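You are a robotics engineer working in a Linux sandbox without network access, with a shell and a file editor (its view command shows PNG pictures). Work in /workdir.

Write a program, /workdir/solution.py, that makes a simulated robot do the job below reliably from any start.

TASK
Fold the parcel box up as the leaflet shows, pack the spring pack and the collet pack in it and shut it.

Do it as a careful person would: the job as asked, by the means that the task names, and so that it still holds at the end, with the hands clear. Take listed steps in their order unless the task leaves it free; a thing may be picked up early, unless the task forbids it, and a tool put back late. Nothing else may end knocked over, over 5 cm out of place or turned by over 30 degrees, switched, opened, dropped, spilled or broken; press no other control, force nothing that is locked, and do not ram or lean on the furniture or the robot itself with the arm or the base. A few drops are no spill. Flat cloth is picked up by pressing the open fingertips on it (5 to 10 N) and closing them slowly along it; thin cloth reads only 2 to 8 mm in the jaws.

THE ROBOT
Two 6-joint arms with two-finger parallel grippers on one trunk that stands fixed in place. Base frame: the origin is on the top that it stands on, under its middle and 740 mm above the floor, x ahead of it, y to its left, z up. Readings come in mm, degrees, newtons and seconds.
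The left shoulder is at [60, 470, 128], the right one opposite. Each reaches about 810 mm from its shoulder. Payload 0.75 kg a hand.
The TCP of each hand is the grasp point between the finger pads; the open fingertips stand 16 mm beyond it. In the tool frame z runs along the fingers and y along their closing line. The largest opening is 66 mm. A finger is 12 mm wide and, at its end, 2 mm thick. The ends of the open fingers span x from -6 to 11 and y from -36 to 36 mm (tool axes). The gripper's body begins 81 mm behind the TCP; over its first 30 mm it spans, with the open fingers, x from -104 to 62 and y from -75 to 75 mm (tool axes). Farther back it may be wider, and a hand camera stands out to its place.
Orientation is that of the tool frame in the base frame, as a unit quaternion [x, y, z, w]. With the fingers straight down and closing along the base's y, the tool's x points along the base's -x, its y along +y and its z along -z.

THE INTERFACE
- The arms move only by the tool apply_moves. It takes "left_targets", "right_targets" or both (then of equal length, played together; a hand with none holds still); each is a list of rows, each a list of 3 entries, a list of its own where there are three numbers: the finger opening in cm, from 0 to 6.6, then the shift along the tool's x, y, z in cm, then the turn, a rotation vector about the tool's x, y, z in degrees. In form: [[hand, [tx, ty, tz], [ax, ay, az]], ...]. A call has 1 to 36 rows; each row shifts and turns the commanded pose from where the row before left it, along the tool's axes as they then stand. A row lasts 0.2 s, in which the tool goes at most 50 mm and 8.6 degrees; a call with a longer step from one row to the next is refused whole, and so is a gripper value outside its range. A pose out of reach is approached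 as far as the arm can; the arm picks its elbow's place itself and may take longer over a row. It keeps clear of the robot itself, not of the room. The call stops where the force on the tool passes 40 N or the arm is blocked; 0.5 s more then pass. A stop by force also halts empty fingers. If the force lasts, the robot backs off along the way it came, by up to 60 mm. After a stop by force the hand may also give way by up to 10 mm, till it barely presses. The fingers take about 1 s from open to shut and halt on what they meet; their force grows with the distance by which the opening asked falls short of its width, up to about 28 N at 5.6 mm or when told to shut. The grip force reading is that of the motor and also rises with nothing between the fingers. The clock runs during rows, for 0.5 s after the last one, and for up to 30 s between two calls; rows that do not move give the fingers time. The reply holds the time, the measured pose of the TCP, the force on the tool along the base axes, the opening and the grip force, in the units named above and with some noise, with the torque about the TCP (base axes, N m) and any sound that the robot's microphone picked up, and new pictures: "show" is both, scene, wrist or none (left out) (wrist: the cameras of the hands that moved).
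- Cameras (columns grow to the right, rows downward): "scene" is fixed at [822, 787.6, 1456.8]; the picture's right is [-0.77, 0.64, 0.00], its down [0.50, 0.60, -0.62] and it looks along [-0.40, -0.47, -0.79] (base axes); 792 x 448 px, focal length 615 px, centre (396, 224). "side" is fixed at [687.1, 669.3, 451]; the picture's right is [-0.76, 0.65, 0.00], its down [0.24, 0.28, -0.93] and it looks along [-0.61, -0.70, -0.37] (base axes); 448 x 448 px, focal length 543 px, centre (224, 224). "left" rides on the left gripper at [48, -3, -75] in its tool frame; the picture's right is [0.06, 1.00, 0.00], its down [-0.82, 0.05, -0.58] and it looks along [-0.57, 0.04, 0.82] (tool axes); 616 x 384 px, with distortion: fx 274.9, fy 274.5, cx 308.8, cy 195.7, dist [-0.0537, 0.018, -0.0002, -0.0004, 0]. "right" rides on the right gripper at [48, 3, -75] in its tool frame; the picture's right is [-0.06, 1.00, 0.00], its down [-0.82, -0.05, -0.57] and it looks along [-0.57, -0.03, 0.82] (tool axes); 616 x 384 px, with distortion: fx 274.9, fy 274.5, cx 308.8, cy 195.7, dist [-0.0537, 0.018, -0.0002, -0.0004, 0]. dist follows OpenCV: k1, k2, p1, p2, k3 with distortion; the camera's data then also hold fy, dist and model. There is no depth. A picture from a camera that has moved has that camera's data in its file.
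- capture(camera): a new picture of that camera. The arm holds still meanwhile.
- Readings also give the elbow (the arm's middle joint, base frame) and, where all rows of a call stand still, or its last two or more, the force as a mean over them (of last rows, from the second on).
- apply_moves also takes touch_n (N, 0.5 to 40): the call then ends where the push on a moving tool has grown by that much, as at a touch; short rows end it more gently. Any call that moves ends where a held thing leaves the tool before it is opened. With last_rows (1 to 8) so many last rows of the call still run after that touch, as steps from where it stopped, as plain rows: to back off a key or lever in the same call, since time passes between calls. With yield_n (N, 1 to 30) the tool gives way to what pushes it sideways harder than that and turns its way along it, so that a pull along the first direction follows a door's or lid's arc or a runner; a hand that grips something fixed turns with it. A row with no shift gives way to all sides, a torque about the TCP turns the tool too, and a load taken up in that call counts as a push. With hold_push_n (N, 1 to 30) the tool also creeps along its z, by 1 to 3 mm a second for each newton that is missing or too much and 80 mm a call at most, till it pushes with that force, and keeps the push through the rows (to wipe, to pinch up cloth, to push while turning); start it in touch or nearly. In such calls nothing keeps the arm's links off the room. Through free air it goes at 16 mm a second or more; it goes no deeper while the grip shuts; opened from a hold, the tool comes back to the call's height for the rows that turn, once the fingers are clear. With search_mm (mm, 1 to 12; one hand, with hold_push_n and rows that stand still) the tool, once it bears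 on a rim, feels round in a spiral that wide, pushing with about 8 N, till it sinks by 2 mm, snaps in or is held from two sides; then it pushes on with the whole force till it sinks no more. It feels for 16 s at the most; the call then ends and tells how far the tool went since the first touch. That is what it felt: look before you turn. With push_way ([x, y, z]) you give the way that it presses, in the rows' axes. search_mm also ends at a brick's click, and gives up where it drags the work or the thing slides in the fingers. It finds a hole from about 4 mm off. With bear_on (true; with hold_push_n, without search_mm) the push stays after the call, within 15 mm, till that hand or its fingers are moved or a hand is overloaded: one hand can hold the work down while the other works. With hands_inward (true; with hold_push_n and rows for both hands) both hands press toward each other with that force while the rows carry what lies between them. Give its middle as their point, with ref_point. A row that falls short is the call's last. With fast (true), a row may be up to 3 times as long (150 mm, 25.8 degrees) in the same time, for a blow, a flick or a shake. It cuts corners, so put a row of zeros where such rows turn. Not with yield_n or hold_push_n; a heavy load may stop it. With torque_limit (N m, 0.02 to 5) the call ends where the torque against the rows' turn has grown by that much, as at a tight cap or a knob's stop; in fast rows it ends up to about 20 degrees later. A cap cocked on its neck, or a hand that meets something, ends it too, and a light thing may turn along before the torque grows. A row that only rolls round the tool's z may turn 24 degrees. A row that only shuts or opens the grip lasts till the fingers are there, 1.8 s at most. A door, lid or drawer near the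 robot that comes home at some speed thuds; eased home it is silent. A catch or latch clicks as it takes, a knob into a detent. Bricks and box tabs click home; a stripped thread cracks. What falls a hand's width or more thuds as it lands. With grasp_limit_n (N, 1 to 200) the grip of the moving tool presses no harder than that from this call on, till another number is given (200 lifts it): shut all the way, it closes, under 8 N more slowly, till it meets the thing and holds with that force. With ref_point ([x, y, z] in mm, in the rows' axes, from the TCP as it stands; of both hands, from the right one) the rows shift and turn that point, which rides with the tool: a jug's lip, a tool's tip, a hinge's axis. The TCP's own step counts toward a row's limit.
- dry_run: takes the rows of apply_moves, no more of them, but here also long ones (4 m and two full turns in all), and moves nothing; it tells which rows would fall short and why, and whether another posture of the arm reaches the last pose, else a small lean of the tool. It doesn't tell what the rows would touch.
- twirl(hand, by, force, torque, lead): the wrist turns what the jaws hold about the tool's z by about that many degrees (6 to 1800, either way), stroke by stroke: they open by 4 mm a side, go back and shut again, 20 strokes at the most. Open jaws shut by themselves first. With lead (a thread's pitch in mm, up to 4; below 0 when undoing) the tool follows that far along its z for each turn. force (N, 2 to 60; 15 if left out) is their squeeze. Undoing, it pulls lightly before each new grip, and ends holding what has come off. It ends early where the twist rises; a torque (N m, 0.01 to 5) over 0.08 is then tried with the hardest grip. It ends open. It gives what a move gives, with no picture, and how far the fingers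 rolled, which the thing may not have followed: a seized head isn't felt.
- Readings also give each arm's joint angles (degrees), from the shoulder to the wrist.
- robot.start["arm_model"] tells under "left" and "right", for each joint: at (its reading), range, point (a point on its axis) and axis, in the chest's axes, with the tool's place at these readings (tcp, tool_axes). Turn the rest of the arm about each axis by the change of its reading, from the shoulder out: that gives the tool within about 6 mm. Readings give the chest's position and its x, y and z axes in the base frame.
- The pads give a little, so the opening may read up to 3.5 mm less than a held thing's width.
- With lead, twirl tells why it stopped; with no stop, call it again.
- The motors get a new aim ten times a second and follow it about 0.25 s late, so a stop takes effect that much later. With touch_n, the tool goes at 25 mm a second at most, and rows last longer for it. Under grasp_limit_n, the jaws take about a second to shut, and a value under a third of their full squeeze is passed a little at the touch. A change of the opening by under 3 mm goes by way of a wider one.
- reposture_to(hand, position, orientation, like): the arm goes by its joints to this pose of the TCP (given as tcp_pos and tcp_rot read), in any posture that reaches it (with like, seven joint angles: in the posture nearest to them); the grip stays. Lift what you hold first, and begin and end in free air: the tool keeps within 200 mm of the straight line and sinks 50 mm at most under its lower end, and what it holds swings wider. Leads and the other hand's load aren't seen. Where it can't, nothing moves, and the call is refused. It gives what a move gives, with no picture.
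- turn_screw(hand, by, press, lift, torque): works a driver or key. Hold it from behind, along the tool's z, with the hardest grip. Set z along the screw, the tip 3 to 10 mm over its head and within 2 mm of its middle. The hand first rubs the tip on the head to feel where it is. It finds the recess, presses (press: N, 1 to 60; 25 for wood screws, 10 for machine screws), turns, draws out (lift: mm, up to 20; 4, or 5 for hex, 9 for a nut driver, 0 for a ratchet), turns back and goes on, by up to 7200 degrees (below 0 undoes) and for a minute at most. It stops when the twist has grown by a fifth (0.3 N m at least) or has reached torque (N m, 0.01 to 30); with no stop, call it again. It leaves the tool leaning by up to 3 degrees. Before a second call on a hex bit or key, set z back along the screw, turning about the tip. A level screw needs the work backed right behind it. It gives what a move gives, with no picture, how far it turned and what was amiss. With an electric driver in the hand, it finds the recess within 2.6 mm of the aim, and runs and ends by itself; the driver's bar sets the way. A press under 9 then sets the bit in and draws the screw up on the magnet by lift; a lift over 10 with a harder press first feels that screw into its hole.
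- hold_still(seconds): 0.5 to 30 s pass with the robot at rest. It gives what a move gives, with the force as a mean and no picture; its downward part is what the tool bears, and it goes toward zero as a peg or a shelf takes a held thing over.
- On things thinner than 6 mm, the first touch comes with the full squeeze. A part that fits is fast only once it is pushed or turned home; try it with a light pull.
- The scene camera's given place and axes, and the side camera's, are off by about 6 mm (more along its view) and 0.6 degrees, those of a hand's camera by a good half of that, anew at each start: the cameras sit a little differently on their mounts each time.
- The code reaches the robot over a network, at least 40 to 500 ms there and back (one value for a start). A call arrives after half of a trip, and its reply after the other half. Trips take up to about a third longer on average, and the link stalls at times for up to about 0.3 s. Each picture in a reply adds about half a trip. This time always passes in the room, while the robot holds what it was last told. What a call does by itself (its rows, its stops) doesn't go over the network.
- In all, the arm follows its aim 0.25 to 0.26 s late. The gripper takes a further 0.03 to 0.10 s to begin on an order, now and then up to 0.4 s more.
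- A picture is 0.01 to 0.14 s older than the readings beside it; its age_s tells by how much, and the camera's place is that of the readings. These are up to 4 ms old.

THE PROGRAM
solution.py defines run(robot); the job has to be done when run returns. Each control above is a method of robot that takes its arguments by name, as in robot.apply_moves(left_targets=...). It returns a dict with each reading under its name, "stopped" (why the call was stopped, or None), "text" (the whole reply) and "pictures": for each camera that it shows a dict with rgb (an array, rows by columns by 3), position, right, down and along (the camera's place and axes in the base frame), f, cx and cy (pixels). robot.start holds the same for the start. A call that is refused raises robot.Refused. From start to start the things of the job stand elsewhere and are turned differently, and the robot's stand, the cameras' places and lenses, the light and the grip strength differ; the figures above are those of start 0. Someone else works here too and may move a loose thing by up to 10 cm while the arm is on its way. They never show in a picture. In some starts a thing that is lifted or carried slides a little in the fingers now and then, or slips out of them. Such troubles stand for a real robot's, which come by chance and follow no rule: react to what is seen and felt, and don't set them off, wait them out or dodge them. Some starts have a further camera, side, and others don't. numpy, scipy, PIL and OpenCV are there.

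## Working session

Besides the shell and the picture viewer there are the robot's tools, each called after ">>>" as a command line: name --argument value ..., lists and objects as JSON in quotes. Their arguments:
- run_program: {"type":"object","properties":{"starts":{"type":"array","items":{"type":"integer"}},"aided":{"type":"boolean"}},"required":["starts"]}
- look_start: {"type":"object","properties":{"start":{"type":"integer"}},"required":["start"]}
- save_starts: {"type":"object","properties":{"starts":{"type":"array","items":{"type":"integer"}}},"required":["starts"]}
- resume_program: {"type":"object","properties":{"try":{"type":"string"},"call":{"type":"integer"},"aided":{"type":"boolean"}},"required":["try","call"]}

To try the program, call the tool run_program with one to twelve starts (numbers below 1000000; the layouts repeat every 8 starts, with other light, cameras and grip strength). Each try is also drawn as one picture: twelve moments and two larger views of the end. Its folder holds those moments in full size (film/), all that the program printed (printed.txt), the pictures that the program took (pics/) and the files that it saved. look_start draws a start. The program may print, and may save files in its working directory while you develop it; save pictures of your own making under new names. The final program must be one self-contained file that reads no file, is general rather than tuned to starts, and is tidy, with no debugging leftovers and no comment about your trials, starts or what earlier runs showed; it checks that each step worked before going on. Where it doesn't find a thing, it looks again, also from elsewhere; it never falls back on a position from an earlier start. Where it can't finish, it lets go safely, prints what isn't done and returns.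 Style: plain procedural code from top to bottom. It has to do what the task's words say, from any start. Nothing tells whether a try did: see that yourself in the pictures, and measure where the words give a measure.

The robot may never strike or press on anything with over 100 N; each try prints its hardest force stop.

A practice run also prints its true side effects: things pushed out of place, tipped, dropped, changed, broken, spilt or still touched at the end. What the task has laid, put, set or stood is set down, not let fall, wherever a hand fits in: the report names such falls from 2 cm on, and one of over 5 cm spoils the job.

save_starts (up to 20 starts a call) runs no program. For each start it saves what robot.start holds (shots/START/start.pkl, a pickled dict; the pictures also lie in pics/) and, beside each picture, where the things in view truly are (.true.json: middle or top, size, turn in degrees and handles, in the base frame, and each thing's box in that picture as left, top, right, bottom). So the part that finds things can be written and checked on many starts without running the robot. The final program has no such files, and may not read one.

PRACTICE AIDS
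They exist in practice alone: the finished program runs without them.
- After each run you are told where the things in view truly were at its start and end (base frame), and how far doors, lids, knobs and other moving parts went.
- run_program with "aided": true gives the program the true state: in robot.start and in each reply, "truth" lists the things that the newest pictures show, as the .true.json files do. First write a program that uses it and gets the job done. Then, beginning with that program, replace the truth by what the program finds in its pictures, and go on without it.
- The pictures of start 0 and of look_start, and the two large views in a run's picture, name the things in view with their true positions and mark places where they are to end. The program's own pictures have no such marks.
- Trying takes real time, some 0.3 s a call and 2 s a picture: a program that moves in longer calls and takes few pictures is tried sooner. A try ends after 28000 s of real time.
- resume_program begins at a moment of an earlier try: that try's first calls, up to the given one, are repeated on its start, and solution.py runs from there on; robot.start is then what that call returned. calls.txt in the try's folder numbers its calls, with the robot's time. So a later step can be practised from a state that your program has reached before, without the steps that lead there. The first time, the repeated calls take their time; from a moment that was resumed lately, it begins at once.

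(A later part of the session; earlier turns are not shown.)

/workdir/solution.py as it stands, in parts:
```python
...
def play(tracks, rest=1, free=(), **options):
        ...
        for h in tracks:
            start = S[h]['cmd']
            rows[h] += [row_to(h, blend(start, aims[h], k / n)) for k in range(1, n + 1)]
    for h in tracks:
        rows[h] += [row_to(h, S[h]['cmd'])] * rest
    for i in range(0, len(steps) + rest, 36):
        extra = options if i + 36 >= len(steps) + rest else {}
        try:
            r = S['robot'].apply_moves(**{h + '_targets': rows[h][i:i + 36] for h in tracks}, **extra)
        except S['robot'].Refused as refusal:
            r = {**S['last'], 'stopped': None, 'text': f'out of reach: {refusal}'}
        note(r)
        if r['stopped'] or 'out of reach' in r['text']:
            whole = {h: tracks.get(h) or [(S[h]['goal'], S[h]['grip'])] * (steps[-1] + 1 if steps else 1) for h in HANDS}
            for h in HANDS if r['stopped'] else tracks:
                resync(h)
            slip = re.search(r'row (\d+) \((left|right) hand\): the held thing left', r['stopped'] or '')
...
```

```bash
cd /workdir; cmp solution.py keep/final_097.py && echo same; grep -n "def raise_front" -B1 -A75 solution.py; awk '$2>480' runs/097_start152/calls.txt | head -150 | cut -d' ' -f1,2,4 | sed 's/apply_moves//' | paste -s -d';'; ls runs/097_start152/pics | grep -v json | paste -s -d' '
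```

```text
same
918-
919:def raise_front():
920-    """Get a fingertip under the front wall and push it up past upright."""
921-    h, other, out = S['F'], S['K'], np.array([0, 1.0, 0])
922-
923-    def finger(p, lean):
924-        return tool(p, -tilted(out, lean), [-1, 0, 0], (3, 33, 16)), 66
925-
926-    def push(angle):
927-        return finger(on_panel('front', dict(front=angle), 0, 44, -1)[0], 42 + angle / 8)
928-
929-    hold = holding_pose(other, 0, -45, 30)
930-    hover(F=finger([0, 215, 90], 42), K=(raised(hold, 90), 0))
931-    hold_down(other, hold)
932-    move({h: [finger([0, 210, 45], 42), finger([0, 175, 9], 42), finger([0, 163, 4], 42)]}, step=12, free=[h])
933-    move({h: [push(t) for t in range(5, 101, 5)]}, step=6)
934-    move({h: [push(t) for t in range(90, 39, -10)] + [finger([0, 160, 40], 45), finger([0, 170, 110], 40)]}, step=10)
935-    lift_off(other, hold)
936-
937-
938-def two_tips(outer, inner, a=0, x=-1):
939-    """The pose and opening that put the fingertips at these places (b, z), across the front wall."""
940-    d = np.subtract(outer, inner)
941-    return tool([a, *np.add(outer, inner) / 2], [0, d[1], -d[0]], [x, 0, 0], (3, 0, 16)), np.linalg.norm(d) - 2
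942-
943-
944-def front_pinch(lean=0):
945-    """The grasp from above across the double front wall."""
946-    return tool([0, 93, 14], -tilted([0, 1, 0], lean), [-1, 0, 0], (3, 0, 16))
947-
948-
949-def stand_side(s):
950-    """Turn a side wall upright, so that its ear springs in under the front wall's top."""
951-    take_side(s)
952-    move({S['K']: [(side_grasp(s, t), 0) for t in (90, 100)]}, turn=3, rest=4)
953-    release_side(s)
954-
955-
956-def roll_front():
957-    """Stand the front wall up, roll the inner wall over the ears and rock it till its tabs click into their slots."""
958-    h, other = S['F'], S['K']
959-    front, top = S['folds']['front'], S['folds']['top'] + S['folds']['inner']
960-
961-    def roof(front, top, above=0, force=0):
962-        inner, slope = at(panel_pose('top', dict(front=front, top=top)), [0, 197.6, 0])[1:], np.radians(max(135, front + top))
963-        T, gap = two_tips(inner - 44 * np.array([np.cos(slope), np.sin(slope)]), inner)
964-        return pressed(h, T @ mat([0, 0, -above]), -force * tilted([0, 1, 0], 90 - front), (3, 22, 16)), gap
965-
966-    def straddle(outer, angle):
967-        T, gap = two_tips(outer, on_panel('inner', dict(front=90, top=90, inner=angle), 0, 42, -1)[0][1:])
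968-        return pressed(h, T, -6 * tilted([0, 1, 0], angle)), gap
969-
970-    hold, S['clicks'] = holding_pose(other, 0, -70, 34), 0
971-    hover(F=roof(front, top, 50), K=(raised(hold, 90), 0))
972-    hold_down(other, hold)
973-    move({h: [roof(front, top, 10)]}, free=[h])
974-    move({h: [roof(front + t * (84 - front), top + t * (91 - top), 0, 4 + 16 * t * t) for t in np.linspace(0, 1, 9)]}, step=5, turn=3)
975-    move({other: [(hold, 0), (raised(hold, 110), 0)]})
976-    for s in (-1, 1):
977-        stand_side(s)
978-    hover(K=(raised(hold, 90), 0))
979-    hold_down(other, hold)
980-    move({h: [straddle((98, 60), 4), straddle((109, 58), 6), straddle((108, 36), 6), straddle((101, 16), 8)]}, step=5, turn=4)
981-    if apart(true_pose(h), goal(h))[0] > 20:
982-        raise Mishap('the outer finger has not come down beside the front wall')
983-    move({h: [straddle((99, 15), angle) for angle in (20, 35, 50, 65)]}, step=4, turn=3, rest=2)
984-    move({h: [(front_pinch(), None)]}, step=2, turn=3, rest=2)
985-    move({h: [(None, 0)]}, rest=6)
986-    rock_home()
987-    lift_off(other, hold)
988-
989-
990-def rock_home():
991-    """Rock the pinched front wall till its tabs have clicked into their slots, and let it go."""
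992-    h = S['F']
993-    for lean in (10, 12, 14):
994-        if S['clicks'] < 2:
163 480.2 ;164 482.1 ;165 487.1 ;166 488.0 ;167 493.9 ;168 495.7 ;169 497.6 ;170 500.7 ;171 506.2 ;172 510.4 ;173 512.3 ;174 517.2 ;175 518.1 ;176 524.1 ;177 525.9 ;178 527.8 ;179 530.9 ;180 536.4 ;181 540.6 ;182 542.5 ;183 547.4 ;184 548.3 ;185 554.5 ;186 556.3 ;187 558.2 ;188 559.5 ;189 566.5 ;190 568.6 ;191 570.9 ;192 572.2 ;193 575.7 ;194 578.5 ;195 581.1 ;196 582.8 ;197 585.5 ;198 586.8 ;199 590.3 ;200 593.1 ;201 595.6 ;202 597.3 ;203 599.2 ;204 600.9 ;205 602.8 ;206 607.0 ;207 610.3 ;208 613.1 ;209 614.4 ;210 616.7 ;211 621.6 ;212 628.0 ;213 635.1 ;214 637.4 ;215 640.2 ;216 641.7 ;217 643.6 ;218 648.5 ;219 649.5 ;220 653.8 ;221 655.6 ;222 657.3 ;223 658.6 ;224 659.9 ;225 661.2 ;226 663.2 ;227 664.9 ;228 667.6 ;229 668.5 ;230 673.8 ;231 675.5 ;232 677.4 ;233 678.8 ;234 685.7 ;235 687.8 ;236 690.1 ;237 691.5 ;238 695.0 ;239 697.7 ;240 700.2 ;241 701.9 ;242 704.6 ;243 706.0 ;244 709.5 ;245 712.2 ;246 715.0 ;247 716.8 ;248 718.7 ;249 720.4 ;250 722.3 ;251 726.4 ;252 729.8 ;253 732.1 ;254 739.0 ;255 741.2 ;256 743.1 ;257 744.6 ;258 746.1 ;259 747.7 ;260 749.8 ;261 751.9 ;262 754.8 ;263 758.7 ;264 763.7 ;265 764.6 ;266 769.0 ;267 770.8 ;268 772.7 ;269 774.4 ;270 775.7 ;271 777.0 ;272 779.1 ;273 780.9 ;274 783.6 ;275 784.5 ;276 790.0 ;277 791.7 ;278 793.6 ;279 795.0 ;280 802.1 ;281 804.3 ;282 806.6 ;283 808.0 ;284 811.5 ;285 814.2 ;286 816.7 ;287 818.5 ;288 821.2 ;289 822.5 ;290 826.0 ;291 828.7 ;292 831.2 ;293 833.0 ;294 834.9 ;295 836.6 ;296 838.5 ;297 842.6 ;298 846.0 ;299 848.3 ;300 855.2 ;301 858.0 ;302 860.0 ;303 861.5 ;304 863.0 ;305 864.5 ;306 866.6 ;307 868.7 ;308 871.6 ;309 875.6 ;310 880.5 ;311 881.4 ;312 885.9 
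000_left.png 000_right.png 000_scene.png 000_side.png 001_scene.png 002_left.png 002_right.png 005_left.png 005_right.png 006_left.png 006_right.png 008_left.png 008_right.png 009_left.png 009_right.png 011_left.png 011_right.png 013_left.png 013_right.png 016_left.png 016_right.png 029_left.png 029_right.png 056_left.png 056_right.png 068_left.png 068_right.png 093_left.png 093_right.png 105_left.png 105_right.png 117_left.png 117_right.png 129_left.png 129_right.png 140_left.png 140_right.png 152_left.png 152_right.png 175_left.png 175_right.png 185_left.png 185_right.png 196_left.png 196_right.png 206_left.png 206_right.png 216_left.png 216_right.png 226_left.png 226_right.png 264_left.png 264_right.png 274_left.png 274_right.png 313_left.png 313_right.png 323_left.png 323_right.png 362_left.png 362_right.png 372_left.png 372_right.png 410_left.png 410_right.png 420_left.png 420_right.png 458_left.png 458_right.png
```

View /workdir/runs/097_start152/film.png

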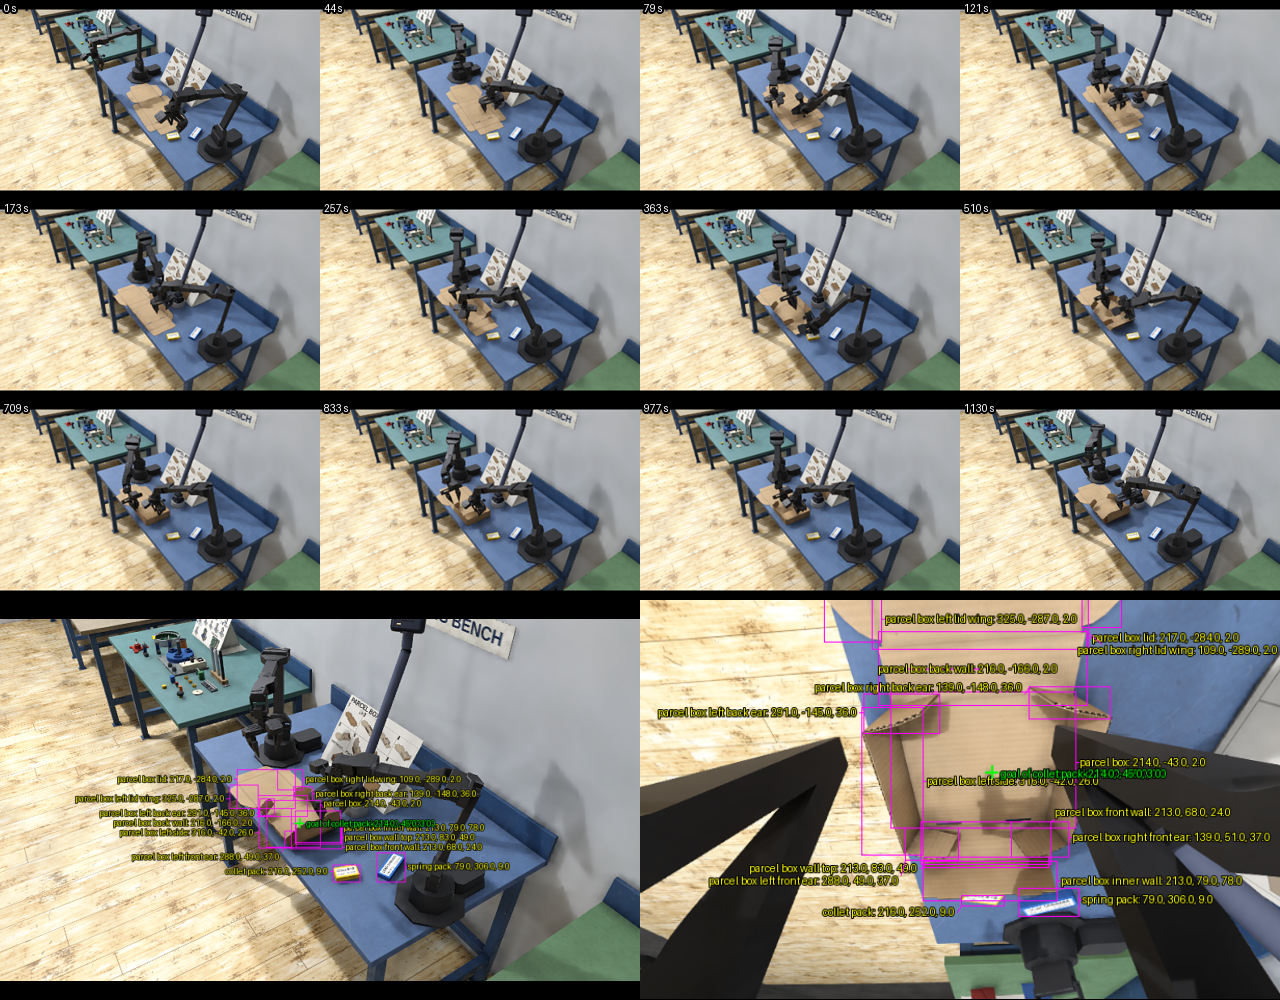

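View /workdir/runs/097_start155/film.png

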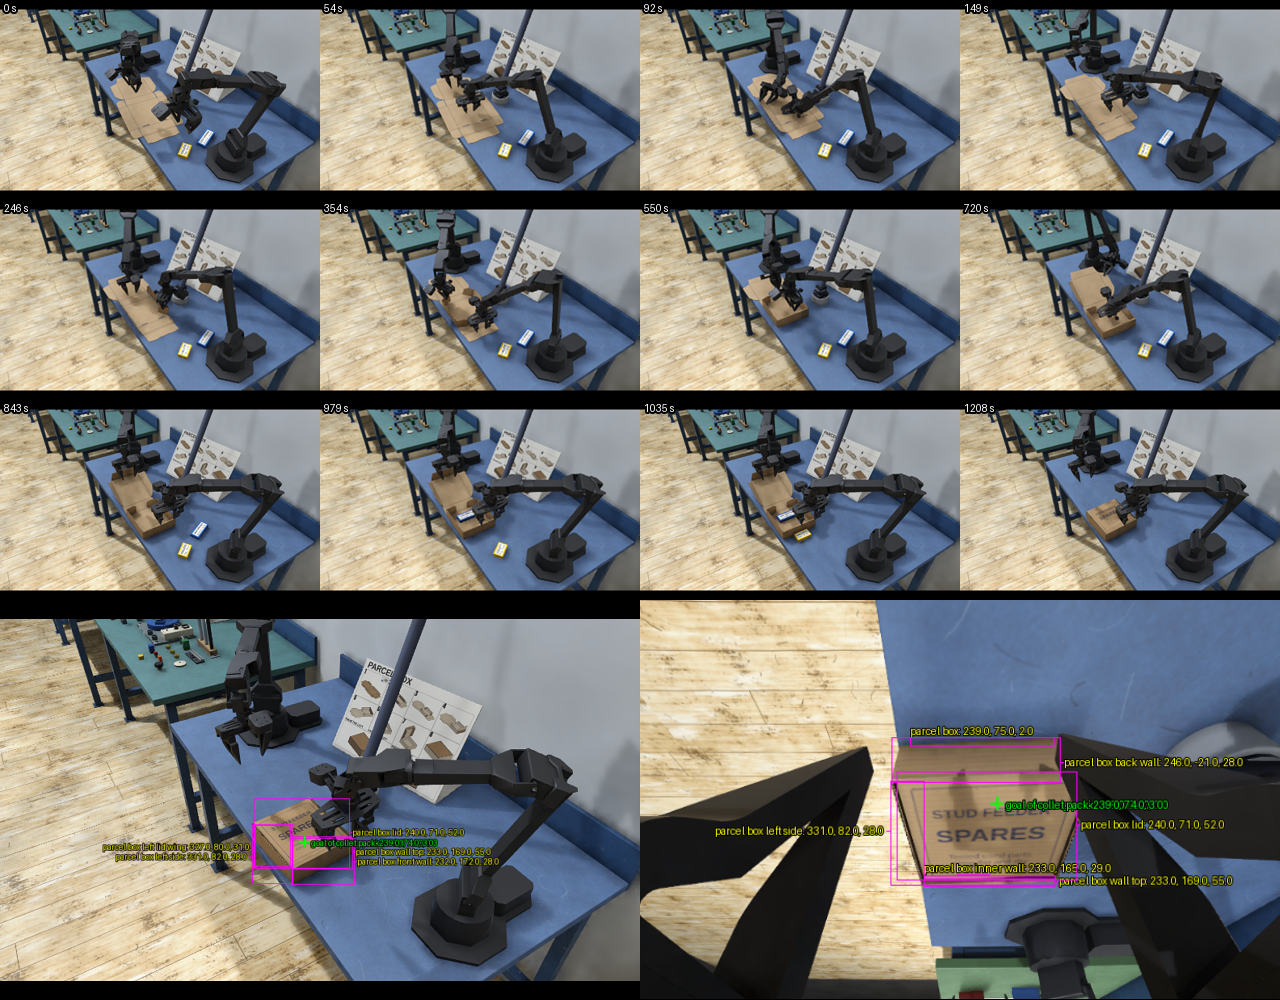

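```bash
cd /workdir && cmp solution.py keep/final_097.py && echo same && python3 -m py_compile solution.py && wc -l solution.py
```

```text
same
1526 solution.py
```

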